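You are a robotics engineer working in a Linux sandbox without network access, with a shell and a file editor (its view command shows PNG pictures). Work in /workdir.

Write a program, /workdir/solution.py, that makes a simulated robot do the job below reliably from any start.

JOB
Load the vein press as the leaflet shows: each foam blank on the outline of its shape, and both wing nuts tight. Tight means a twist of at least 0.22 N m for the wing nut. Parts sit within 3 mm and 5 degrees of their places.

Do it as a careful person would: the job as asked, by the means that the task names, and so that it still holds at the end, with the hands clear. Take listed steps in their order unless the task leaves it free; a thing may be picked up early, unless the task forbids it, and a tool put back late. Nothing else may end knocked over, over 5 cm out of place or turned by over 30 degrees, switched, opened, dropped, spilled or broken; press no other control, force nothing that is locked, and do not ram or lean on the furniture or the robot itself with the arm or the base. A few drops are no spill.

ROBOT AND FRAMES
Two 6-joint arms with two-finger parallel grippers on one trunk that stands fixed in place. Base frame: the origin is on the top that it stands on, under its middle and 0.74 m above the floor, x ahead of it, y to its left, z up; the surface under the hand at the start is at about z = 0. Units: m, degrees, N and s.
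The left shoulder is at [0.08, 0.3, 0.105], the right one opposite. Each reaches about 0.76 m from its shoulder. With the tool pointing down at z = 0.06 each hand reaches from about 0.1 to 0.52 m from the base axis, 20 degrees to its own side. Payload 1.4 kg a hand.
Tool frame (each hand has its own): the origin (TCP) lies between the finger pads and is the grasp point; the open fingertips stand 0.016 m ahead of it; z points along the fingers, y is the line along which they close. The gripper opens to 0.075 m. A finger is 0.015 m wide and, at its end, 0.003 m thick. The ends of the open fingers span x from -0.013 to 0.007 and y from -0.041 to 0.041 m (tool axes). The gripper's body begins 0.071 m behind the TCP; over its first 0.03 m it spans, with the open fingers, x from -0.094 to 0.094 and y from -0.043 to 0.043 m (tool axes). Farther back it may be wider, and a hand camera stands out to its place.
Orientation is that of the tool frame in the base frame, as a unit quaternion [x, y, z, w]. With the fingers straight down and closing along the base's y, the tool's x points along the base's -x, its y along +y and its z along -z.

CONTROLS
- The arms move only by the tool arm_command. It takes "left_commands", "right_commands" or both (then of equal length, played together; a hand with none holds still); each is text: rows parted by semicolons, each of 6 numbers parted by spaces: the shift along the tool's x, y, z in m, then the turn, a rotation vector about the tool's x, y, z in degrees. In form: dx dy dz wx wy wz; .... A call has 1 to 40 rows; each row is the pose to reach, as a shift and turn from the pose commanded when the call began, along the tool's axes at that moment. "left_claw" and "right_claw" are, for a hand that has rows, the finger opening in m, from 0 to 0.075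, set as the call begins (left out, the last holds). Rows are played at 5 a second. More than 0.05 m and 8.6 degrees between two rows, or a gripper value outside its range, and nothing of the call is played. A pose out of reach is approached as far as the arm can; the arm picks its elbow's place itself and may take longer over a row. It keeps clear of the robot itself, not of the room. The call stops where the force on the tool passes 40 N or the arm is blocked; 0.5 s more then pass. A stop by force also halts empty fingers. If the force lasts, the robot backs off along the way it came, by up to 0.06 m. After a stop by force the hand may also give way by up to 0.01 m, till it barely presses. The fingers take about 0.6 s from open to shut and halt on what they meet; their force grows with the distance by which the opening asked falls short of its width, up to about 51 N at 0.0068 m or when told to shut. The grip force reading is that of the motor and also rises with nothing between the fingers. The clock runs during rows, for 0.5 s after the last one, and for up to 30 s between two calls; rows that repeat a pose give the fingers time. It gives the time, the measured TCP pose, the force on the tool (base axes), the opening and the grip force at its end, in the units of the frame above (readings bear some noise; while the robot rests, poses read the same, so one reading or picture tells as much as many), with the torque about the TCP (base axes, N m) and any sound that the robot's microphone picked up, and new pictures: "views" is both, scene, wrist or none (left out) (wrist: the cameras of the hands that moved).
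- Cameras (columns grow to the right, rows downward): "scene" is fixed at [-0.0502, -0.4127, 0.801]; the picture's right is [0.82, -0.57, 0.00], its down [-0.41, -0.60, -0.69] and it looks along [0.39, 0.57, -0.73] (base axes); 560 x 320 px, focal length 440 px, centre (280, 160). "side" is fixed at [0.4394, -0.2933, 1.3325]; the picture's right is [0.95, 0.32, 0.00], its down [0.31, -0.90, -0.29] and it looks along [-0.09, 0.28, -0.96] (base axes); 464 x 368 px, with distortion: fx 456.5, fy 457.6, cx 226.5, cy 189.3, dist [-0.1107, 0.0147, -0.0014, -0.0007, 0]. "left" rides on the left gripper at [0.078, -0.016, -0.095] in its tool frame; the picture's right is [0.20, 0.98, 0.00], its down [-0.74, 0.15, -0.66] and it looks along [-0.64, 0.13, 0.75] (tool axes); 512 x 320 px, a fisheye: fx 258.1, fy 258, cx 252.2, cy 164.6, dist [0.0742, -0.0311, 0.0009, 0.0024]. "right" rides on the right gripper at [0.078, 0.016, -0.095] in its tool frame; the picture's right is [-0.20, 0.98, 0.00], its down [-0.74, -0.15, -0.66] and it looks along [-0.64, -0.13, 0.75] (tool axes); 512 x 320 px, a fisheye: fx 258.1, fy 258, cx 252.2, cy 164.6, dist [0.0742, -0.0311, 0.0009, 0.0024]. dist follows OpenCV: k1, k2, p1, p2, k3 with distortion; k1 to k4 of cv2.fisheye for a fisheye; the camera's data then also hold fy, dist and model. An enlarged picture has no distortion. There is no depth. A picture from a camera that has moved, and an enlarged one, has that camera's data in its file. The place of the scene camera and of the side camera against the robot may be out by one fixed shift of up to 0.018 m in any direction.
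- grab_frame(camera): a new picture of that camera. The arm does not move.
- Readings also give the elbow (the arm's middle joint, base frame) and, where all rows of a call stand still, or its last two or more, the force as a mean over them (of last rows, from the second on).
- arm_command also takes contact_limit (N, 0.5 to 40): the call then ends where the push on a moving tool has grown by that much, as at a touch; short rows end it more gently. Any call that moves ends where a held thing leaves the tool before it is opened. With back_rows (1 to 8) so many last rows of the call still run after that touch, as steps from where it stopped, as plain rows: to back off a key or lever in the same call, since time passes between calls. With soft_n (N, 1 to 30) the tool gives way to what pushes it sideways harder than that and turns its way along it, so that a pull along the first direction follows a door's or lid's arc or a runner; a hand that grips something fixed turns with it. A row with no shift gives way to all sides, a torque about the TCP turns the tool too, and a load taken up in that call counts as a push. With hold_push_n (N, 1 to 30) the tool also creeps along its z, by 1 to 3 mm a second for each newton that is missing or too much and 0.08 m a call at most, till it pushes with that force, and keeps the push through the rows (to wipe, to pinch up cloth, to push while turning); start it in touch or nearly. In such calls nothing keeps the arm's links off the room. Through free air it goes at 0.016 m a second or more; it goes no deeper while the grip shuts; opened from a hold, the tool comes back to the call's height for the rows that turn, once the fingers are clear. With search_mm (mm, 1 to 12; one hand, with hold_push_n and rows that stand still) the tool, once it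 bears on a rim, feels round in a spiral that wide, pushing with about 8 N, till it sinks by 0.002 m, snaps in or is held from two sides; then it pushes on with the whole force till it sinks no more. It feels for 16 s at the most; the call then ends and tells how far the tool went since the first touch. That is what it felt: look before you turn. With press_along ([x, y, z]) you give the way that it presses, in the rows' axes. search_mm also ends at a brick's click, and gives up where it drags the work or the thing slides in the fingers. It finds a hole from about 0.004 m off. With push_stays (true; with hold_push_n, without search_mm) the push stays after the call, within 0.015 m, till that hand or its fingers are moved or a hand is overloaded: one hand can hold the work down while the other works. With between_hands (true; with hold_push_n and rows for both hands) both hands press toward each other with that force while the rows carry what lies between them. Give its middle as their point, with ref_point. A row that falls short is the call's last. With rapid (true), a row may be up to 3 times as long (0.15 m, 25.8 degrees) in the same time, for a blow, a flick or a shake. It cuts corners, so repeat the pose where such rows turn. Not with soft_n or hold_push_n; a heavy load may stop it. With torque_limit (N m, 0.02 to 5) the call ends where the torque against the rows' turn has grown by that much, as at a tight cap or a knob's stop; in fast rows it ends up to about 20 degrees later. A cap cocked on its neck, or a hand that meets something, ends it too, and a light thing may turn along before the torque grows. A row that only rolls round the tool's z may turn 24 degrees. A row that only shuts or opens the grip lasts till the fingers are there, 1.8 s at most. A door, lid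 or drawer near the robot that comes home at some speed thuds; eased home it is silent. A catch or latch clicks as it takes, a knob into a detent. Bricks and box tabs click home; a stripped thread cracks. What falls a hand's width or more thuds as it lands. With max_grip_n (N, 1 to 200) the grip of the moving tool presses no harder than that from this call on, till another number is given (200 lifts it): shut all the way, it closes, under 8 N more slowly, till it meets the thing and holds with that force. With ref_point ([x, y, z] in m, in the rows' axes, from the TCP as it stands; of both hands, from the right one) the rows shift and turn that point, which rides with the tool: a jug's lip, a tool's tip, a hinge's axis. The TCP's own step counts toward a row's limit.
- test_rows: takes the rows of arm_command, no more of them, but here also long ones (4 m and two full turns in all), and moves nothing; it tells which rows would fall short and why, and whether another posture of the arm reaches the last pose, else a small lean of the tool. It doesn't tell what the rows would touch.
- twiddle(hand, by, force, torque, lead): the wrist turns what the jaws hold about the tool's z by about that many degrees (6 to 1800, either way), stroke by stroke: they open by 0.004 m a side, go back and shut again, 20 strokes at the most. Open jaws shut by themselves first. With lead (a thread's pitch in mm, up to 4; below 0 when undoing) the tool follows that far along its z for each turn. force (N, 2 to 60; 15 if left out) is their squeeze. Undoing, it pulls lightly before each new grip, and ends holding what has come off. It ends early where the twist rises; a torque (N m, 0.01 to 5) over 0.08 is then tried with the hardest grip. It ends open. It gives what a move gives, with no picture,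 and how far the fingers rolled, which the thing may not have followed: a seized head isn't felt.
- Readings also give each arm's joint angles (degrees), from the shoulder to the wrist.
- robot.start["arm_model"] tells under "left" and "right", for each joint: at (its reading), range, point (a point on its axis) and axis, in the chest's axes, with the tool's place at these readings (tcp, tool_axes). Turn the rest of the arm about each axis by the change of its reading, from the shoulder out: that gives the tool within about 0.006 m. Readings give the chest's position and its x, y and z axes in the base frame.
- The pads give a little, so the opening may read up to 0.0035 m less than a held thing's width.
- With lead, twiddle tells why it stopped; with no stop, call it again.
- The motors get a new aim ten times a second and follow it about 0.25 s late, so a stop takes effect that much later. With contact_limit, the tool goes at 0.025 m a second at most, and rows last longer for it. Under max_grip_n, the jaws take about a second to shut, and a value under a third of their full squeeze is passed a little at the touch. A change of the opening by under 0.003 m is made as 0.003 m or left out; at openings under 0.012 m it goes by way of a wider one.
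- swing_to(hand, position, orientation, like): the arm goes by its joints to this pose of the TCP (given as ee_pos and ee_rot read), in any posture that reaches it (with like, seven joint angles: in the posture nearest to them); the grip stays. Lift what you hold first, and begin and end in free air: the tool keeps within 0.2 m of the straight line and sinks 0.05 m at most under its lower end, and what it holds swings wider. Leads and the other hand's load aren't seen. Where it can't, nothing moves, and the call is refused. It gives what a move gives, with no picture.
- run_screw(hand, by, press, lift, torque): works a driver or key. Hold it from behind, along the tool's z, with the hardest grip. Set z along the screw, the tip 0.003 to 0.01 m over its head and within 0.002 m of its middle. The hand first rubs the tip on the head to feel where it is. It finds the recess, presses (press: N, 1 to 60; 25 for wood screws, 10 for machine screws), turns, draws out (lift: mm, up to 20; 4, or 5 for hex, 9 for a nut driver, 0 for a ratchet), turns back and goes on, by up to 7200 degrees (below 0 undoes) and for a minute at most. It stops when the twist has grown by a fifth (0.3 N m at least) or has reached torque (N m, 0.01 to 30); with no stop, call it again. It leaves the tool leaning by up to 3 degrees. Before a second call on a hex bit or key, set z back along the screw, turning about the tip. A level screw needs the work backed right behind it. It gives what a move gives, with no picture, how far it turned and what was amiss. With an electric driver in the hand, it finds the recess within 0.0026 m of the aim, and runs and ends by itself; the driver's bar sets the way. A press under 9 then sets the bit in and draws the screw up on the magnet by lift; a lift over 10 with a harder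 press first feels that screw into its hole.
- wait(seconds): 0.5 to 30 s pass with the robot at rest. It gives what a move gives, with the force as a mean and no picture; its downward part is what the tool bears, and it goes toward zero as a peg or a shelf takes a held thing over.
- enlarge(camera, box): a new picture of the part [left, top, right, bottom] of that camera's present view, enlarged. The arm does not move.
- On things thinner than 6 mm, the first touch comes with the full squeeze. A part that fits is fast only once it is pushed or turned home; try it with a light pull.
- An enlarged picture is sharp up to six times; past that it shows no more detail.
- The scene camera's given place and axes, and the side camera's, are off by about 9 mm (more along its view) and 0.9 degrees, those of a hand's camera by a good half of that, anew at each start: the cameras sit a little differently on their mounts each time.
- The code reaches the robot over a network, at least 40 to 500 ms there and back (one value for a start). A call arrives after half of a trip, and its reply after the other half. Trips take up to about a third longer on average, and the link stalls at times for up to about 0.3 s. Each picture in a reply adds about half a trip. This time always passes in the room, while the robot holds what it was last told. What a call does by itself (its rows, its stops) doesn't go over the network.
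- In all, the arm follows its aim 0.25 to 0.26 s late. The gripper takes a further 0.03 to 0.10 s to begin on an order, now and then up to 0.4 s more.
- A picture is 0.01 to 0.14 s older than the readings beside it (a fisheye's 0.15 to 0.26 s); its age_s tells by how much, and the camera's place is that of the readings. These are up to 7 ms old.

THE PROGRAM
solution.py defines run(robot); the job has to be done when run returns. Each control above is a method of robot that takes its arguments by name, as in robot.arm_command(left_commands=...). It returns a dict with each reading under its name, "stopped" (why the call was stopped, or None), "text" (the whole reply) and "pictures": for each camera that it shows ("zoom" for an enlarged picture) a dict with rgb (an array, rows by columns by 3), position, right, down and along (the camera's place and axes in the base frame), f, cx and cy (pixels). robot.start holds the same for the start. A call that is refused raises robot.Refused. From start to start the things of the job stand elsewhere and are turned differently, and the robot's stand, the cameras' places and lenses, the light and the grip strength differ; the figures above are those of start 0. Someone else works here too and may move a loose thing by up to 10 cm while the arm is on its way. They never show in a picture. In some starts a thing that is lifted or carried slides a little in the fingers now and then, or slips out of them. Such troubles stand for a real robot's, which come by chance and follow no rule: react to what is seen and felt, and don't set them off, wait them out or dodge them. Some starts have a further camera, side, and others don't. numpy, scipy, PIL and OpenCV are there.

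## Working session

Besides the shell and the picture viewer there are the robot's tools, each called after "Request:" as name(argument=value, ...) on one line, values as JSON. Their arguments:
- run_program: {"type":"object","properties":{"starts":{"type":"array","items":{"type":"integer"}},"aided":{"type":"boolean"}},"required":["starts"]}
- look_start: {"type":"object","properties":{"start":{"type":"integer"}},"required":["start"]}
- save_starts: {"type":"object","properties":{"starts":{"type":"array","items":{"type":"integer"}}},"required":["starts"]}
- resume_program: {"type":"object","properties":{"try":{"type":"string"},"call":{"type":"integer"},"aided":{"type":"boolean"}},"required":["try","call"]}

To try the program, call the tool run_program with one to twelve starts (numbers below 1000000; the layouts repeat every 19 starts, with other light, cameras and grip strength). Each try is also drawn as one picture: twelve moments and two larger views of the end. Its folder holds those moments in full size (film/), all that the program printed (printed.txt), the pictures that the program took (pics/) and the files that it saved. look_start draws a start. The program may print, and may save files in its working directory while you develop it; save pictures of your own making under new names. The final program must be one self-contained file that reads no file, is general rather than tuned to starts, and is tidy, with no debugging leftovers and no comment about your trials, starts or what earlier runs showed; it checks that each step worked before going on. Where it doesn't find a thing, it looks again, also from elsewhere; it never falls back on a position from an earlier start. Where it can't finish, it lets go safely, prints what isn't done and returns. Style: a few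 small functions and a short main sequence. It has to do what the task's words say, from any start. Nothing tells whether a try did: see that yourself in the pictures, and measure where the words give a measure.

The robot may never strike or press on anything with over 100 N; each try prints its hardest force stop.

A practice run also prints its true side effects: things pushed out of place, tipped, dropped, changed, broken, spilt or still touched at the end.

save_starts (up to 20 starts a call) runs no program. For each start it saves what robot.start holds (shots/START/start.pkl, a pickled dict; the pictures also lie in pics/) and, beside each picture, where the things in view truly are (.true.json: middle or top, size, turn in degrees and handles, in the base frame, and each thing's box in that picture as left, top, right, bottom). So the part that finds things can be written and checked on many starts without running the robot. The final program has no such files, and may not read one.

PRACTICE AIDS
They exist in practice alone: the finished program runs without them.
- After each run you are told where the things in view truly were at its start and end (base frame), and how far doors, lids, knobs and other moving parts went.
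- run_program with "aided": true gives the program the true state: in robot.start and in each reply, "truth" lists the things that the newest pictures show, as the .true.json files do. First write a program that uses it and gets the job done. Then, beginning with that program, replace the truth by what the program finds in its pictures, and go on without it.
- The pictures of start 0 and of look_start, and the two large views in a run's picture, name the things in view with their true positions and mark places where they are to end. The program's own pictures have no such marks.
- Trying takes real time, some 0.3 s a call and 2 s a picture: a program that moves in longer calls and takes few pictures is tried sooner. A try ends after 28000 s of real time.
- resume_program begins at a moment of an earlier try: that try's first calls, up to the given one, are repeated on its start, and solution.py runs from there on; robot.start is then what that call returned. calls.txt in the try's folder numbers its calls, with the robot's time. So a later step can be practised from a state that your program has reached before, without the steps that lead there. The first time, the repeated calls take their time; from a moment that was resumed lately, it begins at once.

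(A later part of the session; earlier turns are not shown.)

View /tmp/v.png

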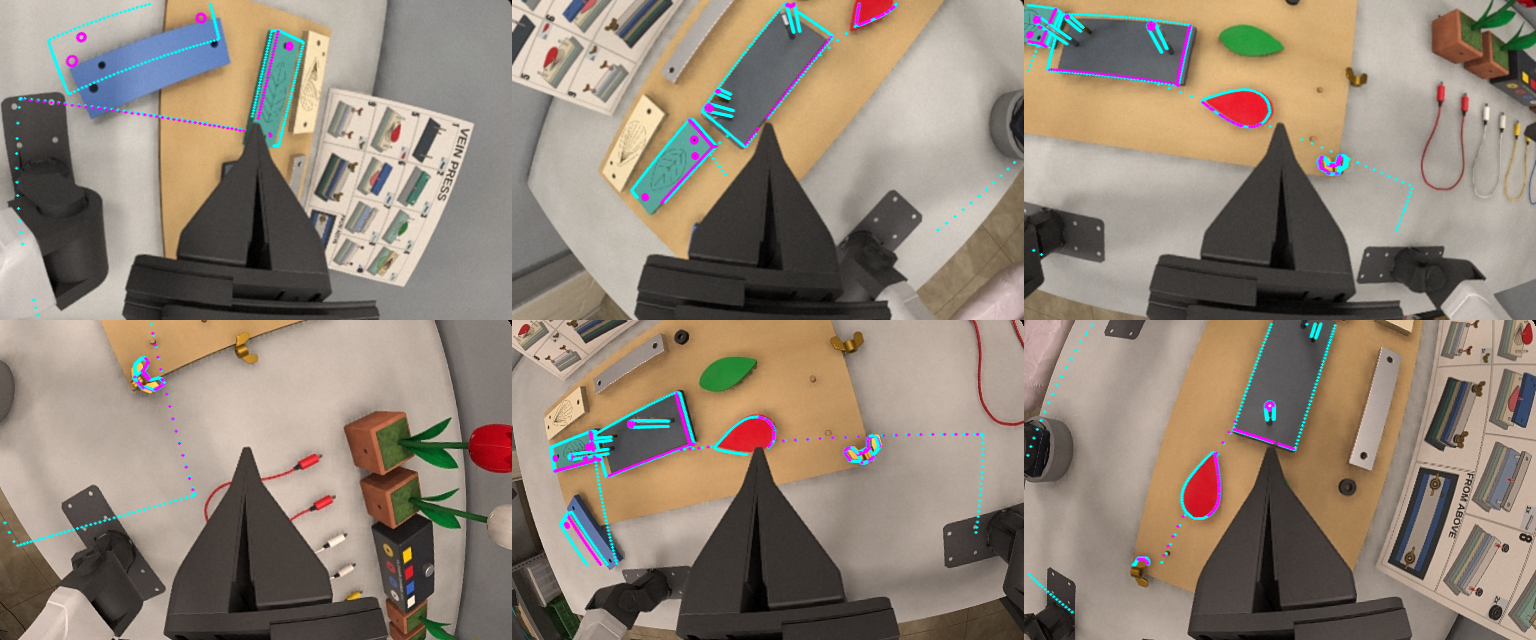

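```bash
cd /workdir; ls; ls src dev runs; wc -l src/*; cat src/a_geom.py src/b_parts.py
```

```text
dev
pics
runs
shots
solution.py
src
start0
dev:
__pycache__
cal0.py
col1.py
col2.py
err1.py
fing.py
fr1.py
geo1.py
geo2.py
kin.py
lib.py
mont.py
off1.py
off2.py
off3.py
outl.py
reach.py
rig.py
shp.py
vis.py

runs:
002_start0
003_start0
004_start0
004_start9
005_start0
006_start0
007_start0
008_start9
009_start0
010_start0
010_start12
010_start13
010_start18
010_start21
010_start24
010_start29
010_start3
010_start7
010_start9

src:
a_geom.py
b_parts.py
c_see.py
d_belief.py
e_chain.py
f_arm.py
g_scene.py
  128 src/a_geom.py
   55 src/b_parts.py
  135 src/c_see.py
   72 src/d_belief.py
   58 src/e_chain.py
  148 src/f_arm.py
  208 src/g_scene.py
  804 total
import itertools
import math

import cv2
import numpy as np
from scipy.spatial import ConvexHull
from scipy.spatial.transform import Rotation

MM, DEG = 1e-3, math.pi / 180
inv, norm = np.linalg.inv, np.linalg.norm


# ---------------------------------------------------------------- poses

def pose(twist):
    """The 4 x 4 pose for a rotation vector followed by a position."""
    T = np.eye(4)
    T[:3, :3] = cv2.Rodrigues(np.array(twist[:3], float))[0]
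    T[:3, 3] = twist[3:]
    return T


def twist_of(T):
    return np.r_[Rotation.from_matrix(T[:3, :3]).as_rotvec(), T[:3, 3]]


def shift(x=0.0, y=0.0, z=0.0):
    T = np.eye(4)
    T[:3, 3] = x, y, z
    return T


def turn(axis, angle):
    i, j = {"x": (1, 2), "y": (2, 0), "z": (0, 1)}[axis]
    T = np.eye(4)
    T[i, i] = T[j, j] = math.cos(angle)
    T[j, i] = math.sin(angle)
    T[i, j] = -T[j, i]
    return T


def carry(T, points):
    return np.asarray(points) @ T[:3, :3].T + T[:3, 3]


def adjoint(T):
    """Takes a twist in the frame T to the frame in which T is given."""
    A = np.zeros((6, 6))
    A[:3, :3] = A[3:, 3:] = T[:3, :3]
    A[3:, :3] = np.cross(T[:3, 3], T[:3, :3].T).T
    return A


def unit(v):
    return v / (norm(v, axis=-1, keepdims=True) + 1e-12)


DOWN = turn("y", math.pi)


# ---------------------------------------------------------------- shapes

def edge(a, b, face1, face2):
    """Points along an edge: each with its stretch of the edge and the normals of the two faces."""
    n = int(np.clip(round(norm(b - a) / (2 * MM)), 1, 40))
    return [(a + (b - a) * (i + 0.5) / n, (b - a) / n, face1, face2) for i in range(n)]


def rim(x, y, radius, height):
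    """The same for both mouths of a round hole."""
    return [(np.array([x + radius * u, y + radius * v, z]) * MM, np.array([-v, u, 0]) * radius * 0.4 * MM,
             (0, 0, up), (0, 0, up)) for u, v in ring(1, 16) for z, up in ((0, -1), (height, 1))]


class Shape:
    """A union of convex bodies, given by their corners in mm, with round holes (x, y, radius, height)."""

    def __init__(self, *bodies, holes=()):
        planes, edges = [], []
        for corners in bodies:
            hull = ConvexHull(np.asarray(corners, float) * MM)
            planes.append(hull.equations[np.unique(hull.equations.round(5) + 0.0, axis=0, return_index=True)[1]])
            for (i, k), j in np.ndenumerate(hull.neighbors):
                faces = hull.equations[[i, j], :3]
                if i < j and faces[0] @ faces[1] < 0.99999:
                    edges += edge(*hull.points[np.delete(hull.simplices[i], k)], *faces)
        self.planes = np.concatenate(planes)
        self.firsts = np.cumsum([0] + [len(p) for p in planes[:-1]])
        self.corners = np.concatenate(bodies) * MM
        edges = np.array(edges)
        points = np.r_[self.corners, edges[:, 0]]
        self.cloud = points[np.unique((points / (3 * MM)).round(), axis=0, return_index=True)[1]]
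        self.middle = (points.min(0) + points.max(0)) / 2
        self.radius = norm(points - self.middle, axis=1).max()
        aside = (edges[:, 2] - edges[:, 3]) * 0.3 * MM
        bare = np.minimum(self.distance(edges[:, 0] + aside), self.distance(edges[:, 0] - aside)) > -1e-6
        self.edges = np.concatenate([edges[bare]] + [rim(*hole) for hole in holes])

    def distance(self, points):
        """How far the points are outside, at the least."""
        heights = self.planes[:, :3] @ points.T + self.planes[:, 3:]
        return np.maximum.reduceat(heights, self.firsts).min(0)

    def hides(self, eye, points, grow):
        """Which of the points lie behind the shape, grown by that much."""
        room = grow - self.planes[:, 3:] - self.planes[:, :3] @ eye[:, None]
        rate = self.planes[:, :3] @ (points - eye).T
        reach = room / np.where(rate == 0, 1e-12, rate)
        enter = np.maximum.reduceat(np.where(rate < 0, reach, 0), self.firsts)
        leave = np.minimum.reduceat(np.where(rate >= 0, reach, 1), self.firsts)
        return (np.maximum(enter, 0) < np.minimum(leave, 1)).any(0)


def ring(radius, n=24, x=0.0, y=0.0):
    angles = np.arange(n) * 2 * math.pi / n
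    return np.c_[x + radius * np.cos(angles), y + radius * np.sin(angles)]


def box(xs, ys, zs):
    return np.array(list(itertools.product(xs, ys, zs)), float)


def prism(outline, *heights):
    return np.array([(x, y, z) for x, y in outline for z in heights])


def lathe(*profile, x=0.0, y=0.0, n=24):
    return np.concatenate([prism(ring(radius, n, x, y), z) for radius, z in profile])


# ---------------------------------------------------------------- the parts, in mm, each standing on its z = 0

def blank(*half_widths):
    return Shape(prism([(x, side * y) for x, y in zip(STATIONS, half_widths) for side in (1, -1)], 0, 3))


def slab(length, width, height):
    return box((-length / 2, length / 2), (-width / 2, width / 2), (0, height))


def finger(side):
    """A finger in the tool's axes, with its pad at y = 0; only its last 50 mm are matched with pictures."""
    cuts = [box((x, 7), (side * inner, side * outer), (z,)) for z, x, inner, outer in (
        (16, -4, 0, 2.8), (2.6, -16.2, 0, 5.2), (-11.2, -28.6, 0.8, 7.6), (-39, -54.1, 2.6, 19.2), (-52, -66, 3, 25))]
    shape = Shape(*[np.r_[a, b] for a, b in zip(cuts, cuts[1:])])
    shape.edges = shape.edges[shape.edges[:, 0, 2] > -34 * MM]
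    return shape


FINGERS = finger(1), finger(-1)
PALM = Shape(box((-104, 12), (-64, 64), (-50, -82)))
WRIST = Shape(box((-98, -10), (-32, 32), (-82, -135)), box((-92, 4), (-46, 46), (-130, -205)),
              box((60, 96), (-32, 32), (-80, -125)), box((-12, 80), (-30, 30), (-103, -128)))
POSTS, KEY = (-70, 70), (-54, 18)
POST_HOLES = [(x, 0, 4.6, 14) for x in POSTS]
WING = [(7, 2), (19.9, 9), (21.5, 20.2), (20.5, 22.5), (18.2, 24), (14, 24), (11.6, 23), (7, 12.3)]
STATIONS = (-44, -40, -35, -28, -20, -12, -4, 4, 12, 20, 28, 35, 40, 44)

BOARD = Shape(slab(640, 300, 9))
BASE = Shape(slab(190, 80, 12), lathe((3, 10), (3, 54), (1, 57), x=KEY[0], y=KEY[1], n=16),
             *[lathe((4, 10), (4, 93), (3, 94), x=x, n=16) for x in POSTS])
MOULD = Shape(slab(170, 56, 14), holes=POST_HOLES + [(*KEY, 3.6, 14)])
BAR = Shape(slab(170, 32, 14), holes=POST_HOLES)
LEAF = blank(1.4, 7.5, 12.1, 16.7, 20, 21.8, 21.9, 20.7, 18.4, 15.3, 11.4, 7.4, 4.3, 1.4)
PETAL = blank(1.4, 3.7, 6.4, 9.9, 13.8, 17.3, 20.4, 22.8, 24, 23.7, 21.4, 17.1, 11.8, 1.4)
WASHER = Shape(lathe((11, 0), (11, 9)), holes=[(0, 0, 4.6, 9)])
NUT = Shape(lathe((8, 0), (8.5, 0.5), (8.5, 12.5), (8, 13)), *[[(s * x, y, z) for x, z in WING for y in (-1.5, 1.5)] for s in (1, -1)])

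BOARD_TOP = 9 * MM
UPRIGHT = np.eye(4)
LYING = shift(z=8.5 * MM) @ turn("x", 90 * DEG) @ shift(z=-12 * MM)

# Colours against the board's, as ranges of log(red / green), log(green / blue) and log(brightness).
TAN = (-0.06, 0.07), (-0.09, 0.12), (-1.0, 0.6)
SLATE = (-0.45, -0.17), (-0.65, -0.33), (-1.4, -0.02)
TEAL = (-1.5, -0.35), (-0.5, 0.1), (-1.5, 0.5)
CREAM = (-0.19, -0.03), (-0.25, -0.06), (-0.7, 0.8)
BLUE = (-1.0, -0.2), (-1.4, -0.52), (-1.5, 0.5)
SILVER = (-0.27, -0.09), (-0.5, -0.23), (-0.45, 1.0)
GREEN = (-3.0, -0.6), (0.05, 2.0), (-2.0, 0.3)
RED = (0.7, 3.5), (-1.5, 0.1), (-2.0, 0.3)
BLACK = (-0.35, 0.08), (-0.55, 0.0), (-3.5, -0.62)
GOLD = (-0.15, 0.6), (0.15, 3.0), (-2.0, 0.8)
```

```bash
cd /workdir; cat src/c_see.py src/d_belief.py src/e_chain.py
```

```text
# ---------------------------------------------------------------- pictures

class Picture:
    """A hand camera's picture, fisheye or enlarged; points are given in the camera's own axes."""

    def __init__(self, data, tan=None):
        self.rgb = np.asarray(data["rgb"], np.float32)
        self.size = np.array(self.rgb.shape[1::-1])
        self.f = np.array([data["f"], data.get("fy", data["f"])])
        self.centre = np.array([data["cx"], data["cy"]]) - 0.5
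        self.bend = np.r_[data["dist"][3::-1], 1.0] if data.get("model") == "fisheye" else None
        self.tan = self.board_colour(tan)

    def board_colour(self, known):
        """The board's colour, by which all others are judged."""
        logs = np.log(self.rgb.reshape(-1, 3)[::7] + 4)
        red, yellow = logs[:, 0] - logs[:, 1], logs[:, 1] - logs[:, 2]
        tan = (red > 0.03) & (red < 0.35) & (yellow > 0.2) & (yellow < 0.6) & (logs[:, 1] > 4.2)
        if tan.mean() > 0.08:
            return np.median(logs[tan], 0)
        return np.log([190, 160, 112]) if known is None else known

    def project(self, points):
        if self.bend is None:
            return points[:, :2] / np.maximum(points[:, 2:], 1e-4) * self.f + self.centre
        angle = np.arctan2(norm(points[:, :2], axis=1), points[:, 2])
        radius = angle * np.polyval(self.bend, np.minimum(angle ** 2, 2))
        return unit(points[:, :2]) * radius[:, None] * self.f + self.centre

    def rays(self, pixels):
        flat = (pixels - self.centre) / self.f
        if self.bend is None:
            return np.c_[flat, np.ones(len(flat))]
        radius = angle = norm(flat, axis=1)
        for _ in range(4):
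            angle = radius / np.polyval(self.bend, angle ** 2)
        return np.c_[unit(flat) * np.sin(angle)[:, None], np.cos(angle)]

    def shows(self, points, border=3):
        pixels = self.project(points)
        return (points[:, 2] > 0.02) & (pixels > border).all(1) & (pixels < self.size - 1 - border).all(1)

    def at(self, pixels):
        return cv2.remap(self.rgb, pixels.astype(np.float32), None, cv2.INTER_LINEAR, borderMode=cv2.BORDER_REPLICATE)

    def likeness(self, rgb, colour):
        """From 0 to 1: how well the samples lie within the colour's ranges."""
        red, green, blue = np.moveaxis(np.log(rgb + 4) - self.tan, -1, 0)
        inside = [np.minimum(value - low, high - value) / soft for value, (low, high), soft in
                  zip((red - green, green - blue, (red + green + blue) / 3), colour, (0.05, 0.07, 0.25))]
        return np.clip(0.5 + np.min(inside, 0), 0, 1)


def visible_edges(picture, shape, T, others):
    """The shape's edge points that the camera sees, and which of them lie on its outline."""
    eye = inv(T)[:3, 3]
    edges = shape.edges
    front = np.einsum("nkj,nj->nk", edges[:, 2:], eye - edges[:, 0]) > 0
    bend = np.einsum("nj,nj->n", edges[:, 2], edges[:, 3])
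    outline = front[:, 0] != front[:, 1]
    keep = outline | front.all(1) & ((bend < 0.8) | (bend == 1))
    keep[keep] = picture.shows(carry(T, edges[keep, 0]))
    keep[keep] = ~shape.hides(eye, edges[keep, 0], -0.1 * MM)
    for other, place, grow in others:
        into = inv(place) @ T
        points = edges[keep, 0] + unit(eye - edges[keep, 0]) * 2 * MM
        keep[keep] = ~other.hides(carry(into, eye), carry(into, points), grow)
    return edges[keep], outline[keep]


def edge_slopes(picture, edges, T):
    """For edge points: pixels, outward normals, lengths in pixels, and how a twist of the thing moves them outward."""
    points = carry(T, edges[:, 0])
    pixels = picture.project(points)
    flow = np.stack([picture.project(points + step) - pixels for step in T[:3, :3].T * 1e-5], 2) / 1e-5
    along = np.einsum("nij,nj->ni", flow, edges[:, 1])
    normals = unit(along[:, ::-1] * [1, -1])
    slopes = np.einsum("ni,nij->nj", normals, flow)
    side = np.where(np.einsum("nj,nkj->n", slopes, edges[:, 2:]) < 0, -1, 1)[:, None]
    return pixels, normals * side, norm(along, axis=1), np.c_[np.cross(edges[:, 0], slopes), slopes] * side


def seek_edges(picture, pixels, normals, outline, colour, reach):
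    """How far along its normal each edge shows in the picture, and how well it suits the colour."""
    step = max(0.75, reach / 8)
    offsets = np.arange(-11, 12) * step
    grid = pixels[:, None] + normals[:, None] * offsets[:, None]
    across = normals[:, None, ::-1] * [1, -1]
    rgb = (picture.at(grid) + picture.at(grid + across) + picture.at(grid - across)) / 3
    contrast = norm(rgb[:, 2:] - rgb[:, :-2], axis=2)
    like = picture.likeness(rgb, colour)
    inner, outer = np.maximum(like[:, :-6], like[:, 1:-5]), like[:, 6:]
    suits = np.where(outline[:, None], inner * (1 - 0.8 * outer), np.maximum(inner, outer))
    before, here, after = contrast[:, 1:-3], contrast[:, 2:-2], contrast[:, 3:-1]
    merit = ((here >= before) & (here > after) & (here > 9)) * np.sqrt(here) * (0.15 + suits)
    merit = merit * np.exp(-(offsets[3:-3] / reach) ** 2)
    best = np.arange(len(pixels)), merit.argmax(1)
    peak = 0.5 * (before - after)[best] / np.minimum((before - 2 * here + after)[best], -1e-6)
    return offsets[3:-3][best[1]] + peak * step, np.where(merit[best] > 0, 0.15 + suits[best], 0)


def fit_shape(picture, shape, colour, T, spread, others=()):
    """Moves the shape from the pose T, with that covariance, onto the picture's edges.

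    Gives the pose, the picture's information about a further twist (matrix and vector),
    and the share of the outline that was found; None if too little is in view.
    """
    start, stiffness, reach = T, inv(spread), None
    for step in range(12):
        if step % 3 == 0:
            edges, outline = visible_edges(picture, shape, T, others)
        if outline.sum() < 8:
            return None
        pixels, normals, lengths, slopes = edge_slopes(picture, edges, T)
        scale = np.median(norm(slopes[:, 3:], axis=1))
        if reach is None:
            reach = min(2.5 * np.sqrt(np.einsum("ni,ij,nj->n", slopes, spread, slopes).max()),
                        min(0.02, 0.6 * shape.radius) * scale)
        noise = math.hypot(0.35, 0.12 * MM * scale)
        reach = max(reach, 5 * noise)
        gaps, suits = seek_edges(picture, pixels, normals, outline, colour, reach)
        share = lengths / lengths.sum() * min(lengths.sum() / 8, 25) * np.where(outline, 1, 0.5)
        away, twist = twist_of(inv(start) @ T), np.zeros(6)
        for width in (reach, reach / 2, max(reach / 4, 1.5 * noise)):
            weights = share * np.minimum(2 * suits, 1) / (1 + ((gaps - slopes @ twist) / width) ** 2) ** 2 / noise ** 2
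            matrix, vector = slopes.T * weights @ slopes, slopes.T @ (weights * gaps)
            twist = np.linalg.solve(matrix + stiffness, vector - stiffness @ away)
        T = T @ pose(twist)
        if reach == 5 * noise and np.abs(slopes @ twist).max() < 0.5 * noise:
            break
        reach *= 0.65
    found = (np.abs(gaps - slopes @ twist) < 2.5 * noise) * np.minimum(2.5 * suits, 1)
    return T, matrix, vector - matrix @ twist, np.average(found[outline], weights=lengths[outline])


# ---------------------------------------------------------------- what is known, and how well

class Belief:
    """A Kalman filter over the poses of the things and the errors of the arms and their cameras."""

    SIZE = 160

    def __init__(self):
        self.spread = np.zeros((self.SIZE, self.SIZE))
        self.members, self.used = [], 0

    def enrol(self, member, count):
        self.members.append(member)
        self.used += count
        return slice(self.used - count, self.used)

    def forget(self, slot, spread):
        self.spread[slot, :] = self.spread[:, slot] = 0
        self.spread[slot, slot] = spread

    def between(self, frame, thing):
        """The thing's pose in the frame, and how the unknowns twist it."""
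        T = thing.T
        return inv(frame.T) @ T, adjoint(inv(T)) @ (thing.jacobian() - frame.jacobian())

    def absorb(self, camera, thing, seen, matrix, vector):
        moved = np.zeros(self.SIZE)
        for _ in range(3):
            T, J = self.between(camera, thing)
            gain = self.spread @ J.T @ inv(np.eye(6) + matrix @ J @ self.spread @ J.T)
            step = gain @ (vector - matrix @ (twist_of(inv(seen) @ T) - J @ moved)) - moved
            for member in self.members:
                member.correct(step[member.slot])
            moved += step
        self.spread -= gain @ matrix @ J @ self.spread
        self.spread = (self.spread + self.spread.T) / 2


class Thing:
    """Something with a pose of its own, in the room or in the frame of a parent that carries it."""

    def __init__(self, belief, name, shape=None, colour=None):
        self.belief, self.name, self.shape, self.colour = belief, name, shape, colour
        self.slot = belief.enrol(self, 6)
        self.parent, self.local, self.keyed = None, None, 0.0

    @property
    def T(self):
        return self.local if self.parent is None else self.parent.T @ self.local

    def put(self, T, degrees, mm, parent=None):
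        """Takes the thing to be at T, give or take so much about and along the room's axes."""
        self.parent, self.local = parent, T if parent is None else inv(parent.T) @ T
        self.belief.forget(self.slot, self.doubt(degrees, mm))

    def doubt(self, degrees, mm):
        axes = np.kron(np.eye(2), self.T[:3, :3])
        return axes.T * np.r_[np.broadcast_to(degrees, 3) * DEG, np.broadcast_to(mm, 3) * MM] ** 2 @ axes

    def loosen(self, degrees, mm):
        self.belief.spread[self.slot, self.slot] += self.doubt(degrees, mm)

    def jacobian(self):
        J = np.zeros((6, Belief.SIZE)) if self.parent is None else self.parent.jacobian()
        J[:, self.slot] = adjoint(self.T)
        return J

    def correct(self, step):
        if self.local is not None and step.any():
            self.local = self.local @ pose(step)


# ---------------------------------------------------------------- the arms

class Chain:
    """The joints of one arm: a turn, three parallel bends, a side bend and a roll."""

    def __init__(self, start, hand):
        model, joints = start["arm_model"][hand], [0, 1, 3, 4, 5, 6]
        lift = np.array([0, 0, start["chest position"][2]])
        at, self.range = np.radians(model["at"])[joints], np.radians(model["range"])[joints]
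        points, axes = np.array(model["point"])[joints] + lift, np.array(model["axis"])[joints]
        wrist = points[4] + axes[4] * (axes[4] @ (points[5] - points[4]))
        self.side = 1 if hand == "left" else -1
        self.foot = np.r_[points[0, :2], points[1, 2]]
        self.links = norm(np.diff([self.foot, *points[1:4], wrist], axis=0), axis=1)
        self.crook = math.acos((points[3, 2] - points[2, 2]) / self.links[2]) - at[1] - at[2]
        self.hand = shift(*np.array(model["tool_axes"]) @ (model["tcp"] + lift - wrist))

    def frames(self, q):
        """The frames of the six joints, and the tool's."""
        steps = (shift(*self.foot) @ turn("z", -self.side * q[0]),
                 shift(x=self.links[0]) @ turn("y", q[1]),
                 shift(z=self.links[1]) @ turn("y", q[2] + self.crook),
                 shift(z=self.links[2]) @ turn("y", q[3] - self.crook),
                 shift(z=self.links[3]) @ turn("x", self.side * (math.pi / 2 - q[4])),
                 turn("z", -self.side * q[5]), self.hand)
        return list(itertools.accumulate(steps, np.matmul))

    def tool(self, q):
        return self.frames(q)[-1]

    def twists(self, q):
        """How each joint moves the tool: turn and shift at the base's origin."""
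        frames = np.array(self.frames(q)[:6])
        axes = frames[range(6), :3, [2, 1, 1, 1, 0, 2]] * np.array([-self.side, 1, 1, 1, -self.side, -self.side])[:, None]
        return np.c_[axes, np.cross(frames[:, :3, 3], axes)].T

    def solve(self, T):
        """The joint angles for a tool pose, or None if it is too far."""
        x, y, z = T[:3, 3] - T[:3, :3] @ self.hand[:3, 3] - self.foot
        heading = math.atan2(y, x)
        R = turn("z", -heading) @ T
        pitch = (math.atan2(R[0, 2], R[2, 2]) + 1) % (2 * math.pi) - 1
        offset, upper, fore, wrist = self.links
        out, up = math.hypot(x, y) - offset - wrist * math.sin(pitch), z - wrist * math.cos(pitch)
        cosine = (out ** 2 + up ** 2 - upper ** 2 - fore ** 2) / (2 * upper * fore)
        if abs(cosine) > 1:
            return None
        elbow = math.acos(cosine)
        shoulder = math.atan2(out, up) - math.atan2(fore * math.sin(elbow), upper + fore * cosine)
        R = turn("y", -pitch) @ R
        return np.array([-self.side * heading, shoulder, elbow - self.crook, pitch - shoulder - elbow + self.crook,
                         math.pi / 2 - self.side * math.atan2(-R[1, 2], R[2, 2]),
                         -self.side * math.atan2(-R[0, 1], R[0, 0])])

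    def leeway(self, q):
        return min((q - self.range[:, 0]).min(), (self.range[:, 1] - q).min())
```

```bash
cd /workdir; cat src/f_arm.py src/g_scene.py
```

```text
class Trouble(Exception):
    """A step did not go as it should."""


class Arm:
    """One arm. Its joints read some degrees off; the belief holds a steady and a passing part of that."""

    PASSING = np.array([0.25, 0.2, 0.2, 0.3, 0.25, 0.25]) * DEG
    SHAKE = np.outer(np.r_[np.linspace(1.4, 0.42, 10) * (-1) ** np.arange(10), 0], [0.5, 1, -1, 1, 1, 1]) * DEG

    def __init__(self, robot, belief, hand):
        self.robot, self.belief, self.hand = robot, belief, hand
        self.chain, self.slot = Chain(robot.start, hand), belief.enrol(self, 12)
        belief.forget(self.slot, np.diag(np.r_[[2.5 * DEG] * 6, self.PASSING] ** 2))
        self.errors, self.sag, self.q, self.adrift = np.zeros(12), np.zeros(6), None, True
        self.camera = Thing(belief, "camera")
        self.fingers = [Thing(belief, "finger", shape, BLACK) for shape in FINGERS]
        self.read(robot.start)
        shot = robot.start["pictures"][hand]
        self.aim, self.wide = self.q, Picture(shot)
        mount = shift(*shot["position"])
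        mount[:3, :3] = Rotation.from_matrix(np.array([shot["right"], shot["down"], shot["along"]]).T).as_matrix()
        self.camera.put(mount, 0, 0, self)
        belief.forget(self.camera.slot, np.diag(np.r_[[0.3 * DEG] * 3, 3 * MM, 3 * MM, 7 * MM] ** 2))

    @property
    def offsets(self):
        return self.errors[:6] + self.errors[6:]

    @property
    def T(self):
        return self.chain.tool(self.q + self.offsets)

    def jacobian(self):
        J = np.zeros((6, Belief.SIZE))
        J[:, self.slot] = np.tile(self.chain.twists(self.q + self.offsets), 2)
        return J

    def correct(self, step):
        self.errors += step

    def read(self, reply):
        self.reply = reply
        T = pose(np.r_[Rotation.from_quat(reply[self.hand + "_ee_rot"]).as_rotvec(), reply[self.hand + "_ee_pos"]])
        before, self.q = self.q, self.chain.solve(T)
        if self.q is None:
            self.q = np.radians(reply[self.hand + "_joint angles"])[[0, 1, 3, 4, 5, 6]]
        if before is not None:
            passing, kept = slice(self.slot.start + 6, self.slot.stop), math.exp(-norm(self.q - before) / (80 * DEG))
            self.errors[6:] *= kept
            self.belief.spread[passing] *= kept
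            self.belief.spread[:, passing] *= kept
            self.belief.spread[passing, passing] += np.diag(self.PASSING ** 2 * (1 - kept ** 2))
        self.opening = reply[self.hand + "_grip_width"]
        for side, thing in zip((1, -1), self.fingers):
            thing.put(self.T @ shift(y=side * self.opening / 2), 0.02, 0.05, self)
        return reply

    def hand_shapes(self):
        return [(f.shape, f.T) for f in self.fingers] + [(PALM, self.T)]

    def joints_for(self, T, leeway=3 * DEG):
        """The true joint angles for a tool pose, if the arm can be told to take them."""
        q = self.chain.solve(T)
        return q if q is not None and self.chain.leeway(q - self.offsets) > leeway else None

    def play(self, aims, claw=None, **options):
        """Commands these joint angles in turn. Raises Trouble if the arm is stopped on the way."""
        if claw is not None:
            options[self.hand + "_claw"] = float(claw)
        for first in range(0, len(aims), 40):
            origin, batch = inv(self.chain.tool(self.aim)), aims[first:first + 40]
            twists = [twist_of(origin @ self.chain.tool(q)) for q in batch]
            rows = ";".join(" ".join(f"{value:.6f}" for value in np.r_[t[3:], t[:3] / DEG]) for t in twists)
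            reply = self.read(self.robot.arm_command(**{self.hand + "_commands": rows}, **options))
            self.aim = batch[-1]
            if reply["stopped"] or any("out of reach" in key for key in reply):
                self.aim, self.adrift = self.q + self.sag, True
                raise Trouble(reply["stopped"] or "out of reach")
        return reply

    def aim_for(self, q):
        return np.clip(q - self.offsets + self.sag, *(self.chain.range + [1.6 * DEG, -1.6 * DEG]).T)

    def between(self, first, last, stride=35 * MM):
        """Even steps from one set of joint angles to another, short enough for rows."""
        tools = [self.chain.tool(q) for q in np.linspace(first, last, 9)]
        steps = np.array([twist_of(inv(a) @ b) for a, b in zip(tools, tools[1:])])
        count = 8 * max(norm(steps[:, 3:], axis=1).max() / stride, norm(steps[:, :3], axis=1).max() / (7.5 * DEG))
        return list(np.linspace(first, last, int(count) + 2)[1:])

    def route(self, corners, stride=35 * MM, pause=0):
        """The aims that lead through these true joint angles."""
        aims = [self.aim]
        for q in corners:
            aims += self.between(aims[-1], self.aim_for(q), stride)
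            aims += aims[-1:] * pause
        return aims[1:]

    def line(self, T, stride=10 * MM):
        """The aims that lead the tool straight to the pose T."""
        start = self.chain.tool(self.aim + self.offsets - self.sag)
        twist = twist_of(inv(start) @ T)
        count = int(max(norm(twist[3:]) / stride, norm(twist[:3]) / (7 * DEG))) + 1
        corners = [self.chain.solve(start @ pose(twist * (i + 1) / count)) for i in range(count)]
        if any(q is None for q in corners):
            raise Trouble("out of reach")
        return self.route(corners)

    def slide(self, T, stride=10 * MM, shake=1.0, **options):
        """Goes straight to T and works off the joints' friction there by a fading shake."""
        aims = self.line(T, stride)
        return self.play(aims + (list(aims[-1] + shake * self.SHAKE) if shake else []), **options)

    def settle(self, T, within=0.7 * MM, **options):
        """Comes to rest at T in free air, learning how far the joints hang back."""
        for _ in range(4):
            self.slide(T, **options)
            self.sag += np.clip(0.7 * (self.aim - self.q - self.sag), -0.6 * DEG, 0.6 * DEG)
            if norm(self.T[:3, 3] - T[:3, 3]) < within:
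                break

    def swing(self, q):
        """Goes by the robot's own planning, which also makes the command known again."""
        self.aim = self.aim_for(q)
        T = self.chain.tool(self.aim)
        self.read(self.robot.swing_to(hand=self.hand, position=T[:3, 3].tolist(),
                                      orientation=Rotation.from_matrix(T[:3, :3]).as_quat().tolist()))
        self.adrift = False

    def grip(self, opening, force=200):
        self.play([self.aim] * 7, claw=opening, max_grip_n=force)

    def shoot(self, point=None, radius=None):
        """A picture from the hand's camera, enlarged round a point in the room if one is given."""
        if point is None:
            self.wide = picture = Picture(self.robot.grab_frame(camera=self.hand)["pictures"][self.hand], self.wide.tan)
            return picture
        local = carry(inv(self.camera.T), [point])
        half = np.clip(radius / norm(local) * self.wide.f[0], 45, 150)
        middle = np.clip(self.wide.project(local)[0], 20, self.wide.size - 20)
        extent = np.minimum(half, np.minimum(middle, self.wide.size - middle))
        box_ = np.r_[middle - extent, middle + extent].round().astype(int).tolist()
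        picture = Picture(self.robot.enlarge(camera=self.hand, box=box_)["pictures"]["zoom"])
        picture.tan = self.wide.tan
        return picture


# ---------------------------------------------------------------- finding and following the parts

def stencil(shape, T, cell):
    """The shape's footprint in the pose T as a kernel: positive within, negative round it."""
    reach = int(shape.radius / cell) + 6
    x, y = np.mgrid[-reach:reach + 1, -reach:reach + 1] * cell
    level = min(carry(T, shape.corners)[:, 2].max() / 2, 8.5 * MM)
    gap = shape.distance(carry(inv(T), np.c_[x.ravel(), y.ravel(), np.full(x.size, level)])).reshape(x.shape) / cell
    within, around = gap < 0, (gap > 1) & (gap < 4)
    return np.float32(within / within.sum() - around / around.sum()) / 2


def mismatch(T, spread, seen, matrix, vector):
    """Chi squared of a picture's evidence against what was believed."""
    pull = vector + matrix @ twist_of(inv(T) @ seen)
    return pull @ (np.linalg.pinv(matrix, 1e-10) - inv(inv(spread) + matrix)) @ pull


class Scene:
    """The board and the parts on it, as the hands' cameras show them."""

    def __init__(self, robot):
        self.belief = belief = Belief()
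        self.arms = [Arm(robot, belief, hand) for hand in ("left", "right")]
        self.board = Thing(belief, "board", BOARD, TAN)
        self.base = Thing(belief, "press base", BASE, SLATE)
        self.teal, self.cream, self.blue = [Thing(belief, name + " mould", MOULD, colour) for name, colour in
                                            (("teal", TEAL), ("cream", CREAM), ("blue", BLUE))]
        self.leaf, self.petal = Thing(belief, "leaf blank", LEAF, GREEN), Thing(belief, "petal blank", PETAL, RED)
        self.bar = Thing(belief, "clamp bar", BAR, SILVER)
        self.washers = [Thing(belief, "washer", WASHER, BLACK) for _ in POSTS]
        self.nuts = [Thing(belief, "wing nut", NUT, GOLD) for _ in POSTS]
        self.parts = [self.base, self.teal, self.blue, self.cream, self.bar, self.leaf, self.petal,
                      *self.washers, *self.nuts]

    def known(self):
        return [part for part in self.parts if part.local is not None]

    def on_board(self, points, beyond=0.0):
        return (np.abs(carry(inv(self.board.T), points)[..., :2]) < BOARD.corners.max(0)[:2] + beyond).all(-1)

    def ahead(self):
        """A frame on the board's far edge whose x points away from the robot, to where the leaflet stands."""
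        across = self.board.T @ turn("z", -math.copysign(90 * DEG, self.board.T[0, 1]) + math.pi)
        return across @ shift(x=BOARD.corners[:, 1].max())

    def hiders(self, arm, thing):
        camera = inv(arm.camera.T)
        hand = [] if thing in arm.fingers else arm.hand_shapes()
        return [(shape, camera @ T, 1.2 * MM) for shape, T in hand] + [
            (part.shape, camera @ part.T, 0.3 * MM) for part in self.known()
            if part is not thing and thing not in arm.fingers and not self.twins(part, thing)]

    def twins(self, one, other):
        """Whether the two are loose parts that look alike."""
        return one.colour is other.colour and one.parent is not self.base

    def lay(self, thing, T):
        """Takes a loose part to rest near the pose T, on the board, on the table or across the edge."""
        rest = LYING if thing.shape is NUT and abs(T[2, 2]) < 0.7 else UPRIGHT
        flat = inv(self.board.T) @ T @ inv(rest)
        over = self.on_board(carry(T, thing.shape.corners), -2 * MM).mean()
        T = self.board.T @ shift(*flat[:2, 3], BOARD_TOP * (over > 0.3)) @ turn(
            "z", math.atan2(flat[1, 0], flat[0, 0])) @ rest
        tilt, height = (0.15, 0.3) if over == 1 else (5, 4)
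        if thing.shape in (LEAF, PETAL):
            T, tilt, height = shift(z=6 * MM) @ T, 1.5, 4
        thing.put(T, (tilt, tilt, 60), (200, 200, height), self.board)
        if rest is LYING:
            self.belief.spread[thing.slot, thing.slot] += np.diag(np.r_[2 * DEG, 0, 12 * DEG, 0, 0.7 * MM, 0] ** 2)

    def track(self, arm, picture, thing, guess=None, enough=0.6):
        """Corrects the belief by the thing's edges in the picture. Gives how well they fit, None if out of sight."""
        T, J = self.belief.between(arm.camera, thing)
        spread = J @ self.belief.spread @ J.T + 1e-12 * np.eye(6)
        widest = np.diag([3 * DEG] * 3 + [8 * MM] * 3) ** 2
        wider = inv(inv(3 * spread + np.diag([0.3 * DEG] * 3 + [0.6 * MM] * 3) ** 2) + inv(widest))
        fit = fit_shape(picture, thing.shape, thing.colour, T if guess is None else guess, wider, self.hiders(arm, thing))
        if fit is None:
            return None
        if fit[3] > enough:
            if mismatch(T, spread, *fit[:3]) > 40:
                self.belief.spread[thing.slot, thing.slot] += np.diag(twist_of(inv(T) @ fit[0]) ** 2)
            self.belief.absorb(arm.camera, thing, *fit[:3])
            if thing.shape in (BASE, MOULD) and thing.parent in (None, self.board):
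                self.orient(arm, picture, thing)
        return fit[3]

    def orient(self, arm, picture, thing):
        """Turns a mould or the base end for end if its key shows at the other end."""
        T, marks = inv(arm.camera.T) @ thing.T, []
        height = 12 if thing is self.base else 14
        for sign in (1, -1):
            x, y = sign * np.array(KEY)
            points = carry(T, prism(np.r_[ring(1.5, 4, x, y), ring(7, 12, x, y)], height + 0.5) * MM)
            hidden = [shape.hides(inv(place)[:3, 3], carry(inv(place), points), grow).any()
                      for shape, place, grow in self.hiders(arm, thing)]
            if any(hidden) or not picture.shows(points).all():
                marks.append(None)
                continue
            rgb = picture.at(picture.project(points)[None])[0]
            marks.append(norm(np.log(rgb[:4].mean(0) + 4) - np.log(np.median(rgb[4:], 0) + 4)))
        here, there = [0.3 if mark is None else min(mark, 0.6) for mark in marks]
        thing.keyed += here - there
        if thing.keyed < 0:
            signs = np.array([-1, -1, 1] * 2)
            self.belief.spread[thing.slot] *= signs[:, None]
            self.belief.spread[:, thing.slot] *= signs
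            thing.local, thing.keyed = thing.local @ turn("z", math.pi), -thing.keyed

    def colour_map(self, shots, thing, points):
        """For points in the room: up to 1 where the pictures show the thing's colour, -1 where not, 0 where unseen."""
        total, count = np.zeros((2, len(points)), np.float32)
        for arm, reply, picture in shots:
            arm.read(reply)
            local = carry(inv(arm.camera.T), points)
            seen = picture.shows(local) & (norm(local, axis=1) < 2.2 * arm.camera.T[2, 3])
            for shape, T in arm.hand_shapes():
                seen[seen] = ~shape.hides(carry(inv(T), arm.camera.T[:3, 3]), carry(inv(T), points[seen]), 2 * MM)
            rgb = picture.at(picture.project(local).reshape(200, -1, 2)).reshape(-1, 3)
            total += seen * (2 * picture.likeness(rgb, thing.colour) - 1)
            count += seen
        return total / np.maximum(count, 1)

    def candidates(self, shots, thing, most=3):
        """Poses at which the thing's footprint suits the colours on the table, the best first."""
        cell = max(1.5 * MM, thing.shape.radius / 25)
        x, y = np.meshgrid(np.arange(0.05, 0.62, cell), np.arange(200 * int(1.3 / cell / 200 + 1)) * cell - 0.55,
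                           indexing="ij")
        points = np.c_[x.ravel(), y.ravel(), np.full(x.size, BOARD_TOP + 6 * MM)]
        colours = self.colour_map(shots, thing, points)
        if thing is not self.board:
            colours *= self.on_board(points, 0.17) & (carry(inv(self.ahead()), points)[:, 0] < 0.025)
        colours, scores, poses = colours.reshape(x.shape), [], []
        for rest in (LYING, UPRIGHT) if thing.shape is NUT else (UPRIGHT,):
            for angle in np.arange(0, 360, 360 if thing.shape is WASHER else 20 if thing.shape is NUT else 8) * DEG:
                poses.append(turn("z", angle) @ rest)
                scores.append(cv2.filter2D(colours, -1, stencil(thing.shape, poses[-1], cell),
                                           borderType=cv2.BORDER_CONSTANT).ravel())
        best, free, found = np.argmax(scores, 0), np.max(scores, 0), []
        for twin in self.known():
            if twin is not thing and twin.colour is thing.colour:
                free[norm(points[:, :2] - carry(twin.T, twin.shape.middle)[:2], axis=1) < 0.015] = 0
        while free.max() > 0.35 and len(found) < most:
            at = free.argmax()
            found.append(shift(*points[at, :2], BOARD_TOP) @ poses[best[at]])
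            free[norm(points - points[at], axis=1) < thing.shape.radius] = 0
        return found

    def spot(self, shot, thing):
        """Searches a picture for a loose part. Tells whether it is there."""
        arm, _, picture = shot
        fits, camera = [], inv(arm.camera.T)
        for T in self.candidates([shot], thing):
            yaws = range(0, 360, 45) if thing.shape is NUT else (0, 180) if thing.shape in (LEAF, PETAL) else (0,)
            for yaw in yaws:
                middle = shift(*carry(T, thing.shape.middle))
                guess = camera @ middle @ turn("z", yaw * DEG) @ inv(middle) @ T
                spread = np.diag([3 * DEG, 3 * DEG, 6 * DEG] + [6 * MM] * 3) ** 2
                fit = fit_shape(picture, thing.shape, thing.colour, guess, spread, self.hiders(arm, thing))
                if fit:
                    fits.append((fit[3] * self.share_seen(arm, picture, thing, fit[0]), fit[0]))
        quality, seen = max(fits, key=lambda fit: fit[0], default=(0, None))
        if quality < 0.6:
            return False
        if thing.local is not None and thing.shape in (BASE, MOULD, BAR):
            T, J = self.belief.between(arm.camera, thing)
            seen = seen @ turn("z", math.pi * (seen[:3, 0] @ T[:3, 0] < 0))
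            off = twist_of(inv(T) @ seen)
            if off @ inv(J @ self.belief.spread @ J.T + np.diag([2 * DEG] * 3 + [3 * MM] * 3) ** 2) @ off < 16:
                return (self.track(arm, picture, thing, seen) or 0) > 0.6
        self.lay(thing, arm.camera.T @ seen)
        thing.keyed = 0
        if (self.track(arm, picture, thing, seen) or 0) <= 0.6:
            thing.local = None
        return thing.local is not None

    def share_seen(self, arm, picture, thing, T):
        """How much of the thing's outline the picture shows, with the thing at T from the camera."""
        eye, edges = inv(T)[:3, 3], thing.shape.edges
        front = np.einsum("nkj,nj->nk", edges[:, 2:], eye - edges[:, 0]) > 0
        whole = edges[front[:, 0] != front[:, 1]]
        whole = whole[~thing.shape.hides(eye, whole[:, 0], -0.1 * MM)]
        shown, outline = visible_edges(picture, thing.shape, T, self.hiders(arm, thing))
        return norm(shown[outline, 1], axis=1).sum() / norm(whole[:, 1], axis=1).sum()

    def take_stock(self, shots):
        """Finds the board and the parts in pictures from afar, and with them the arms' errors."""
        boards = self.candidates(shots, self.board, 1)
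        if not boards:
            raise Trouble("the board is not in sight")
        self.board.put(shift(z=-BOARD_TOP) @ boards[0], (0.1, 0.1, 60), (200, 200, 1.5))
        for parts in (self.parts[:3], [self.board], self.parts):
            for shot in shots:
                arm, reply, picture = shot
                arm.read(reply)
                for part in parts:
                    sure = part is self.board or part.local is not None and self.unsure(arm, part) < 8 * MM
                    if sure:
                        self.track(arm, picture, part)
                    else:
                        self.spot(shot, part)

    def unsure(self, arm, thing):
        J = self.belief.between(arm.camera, thing)[1][3:]
        return math.sqrt(np.trace(J @ self.belief.spread @ J.T))
```

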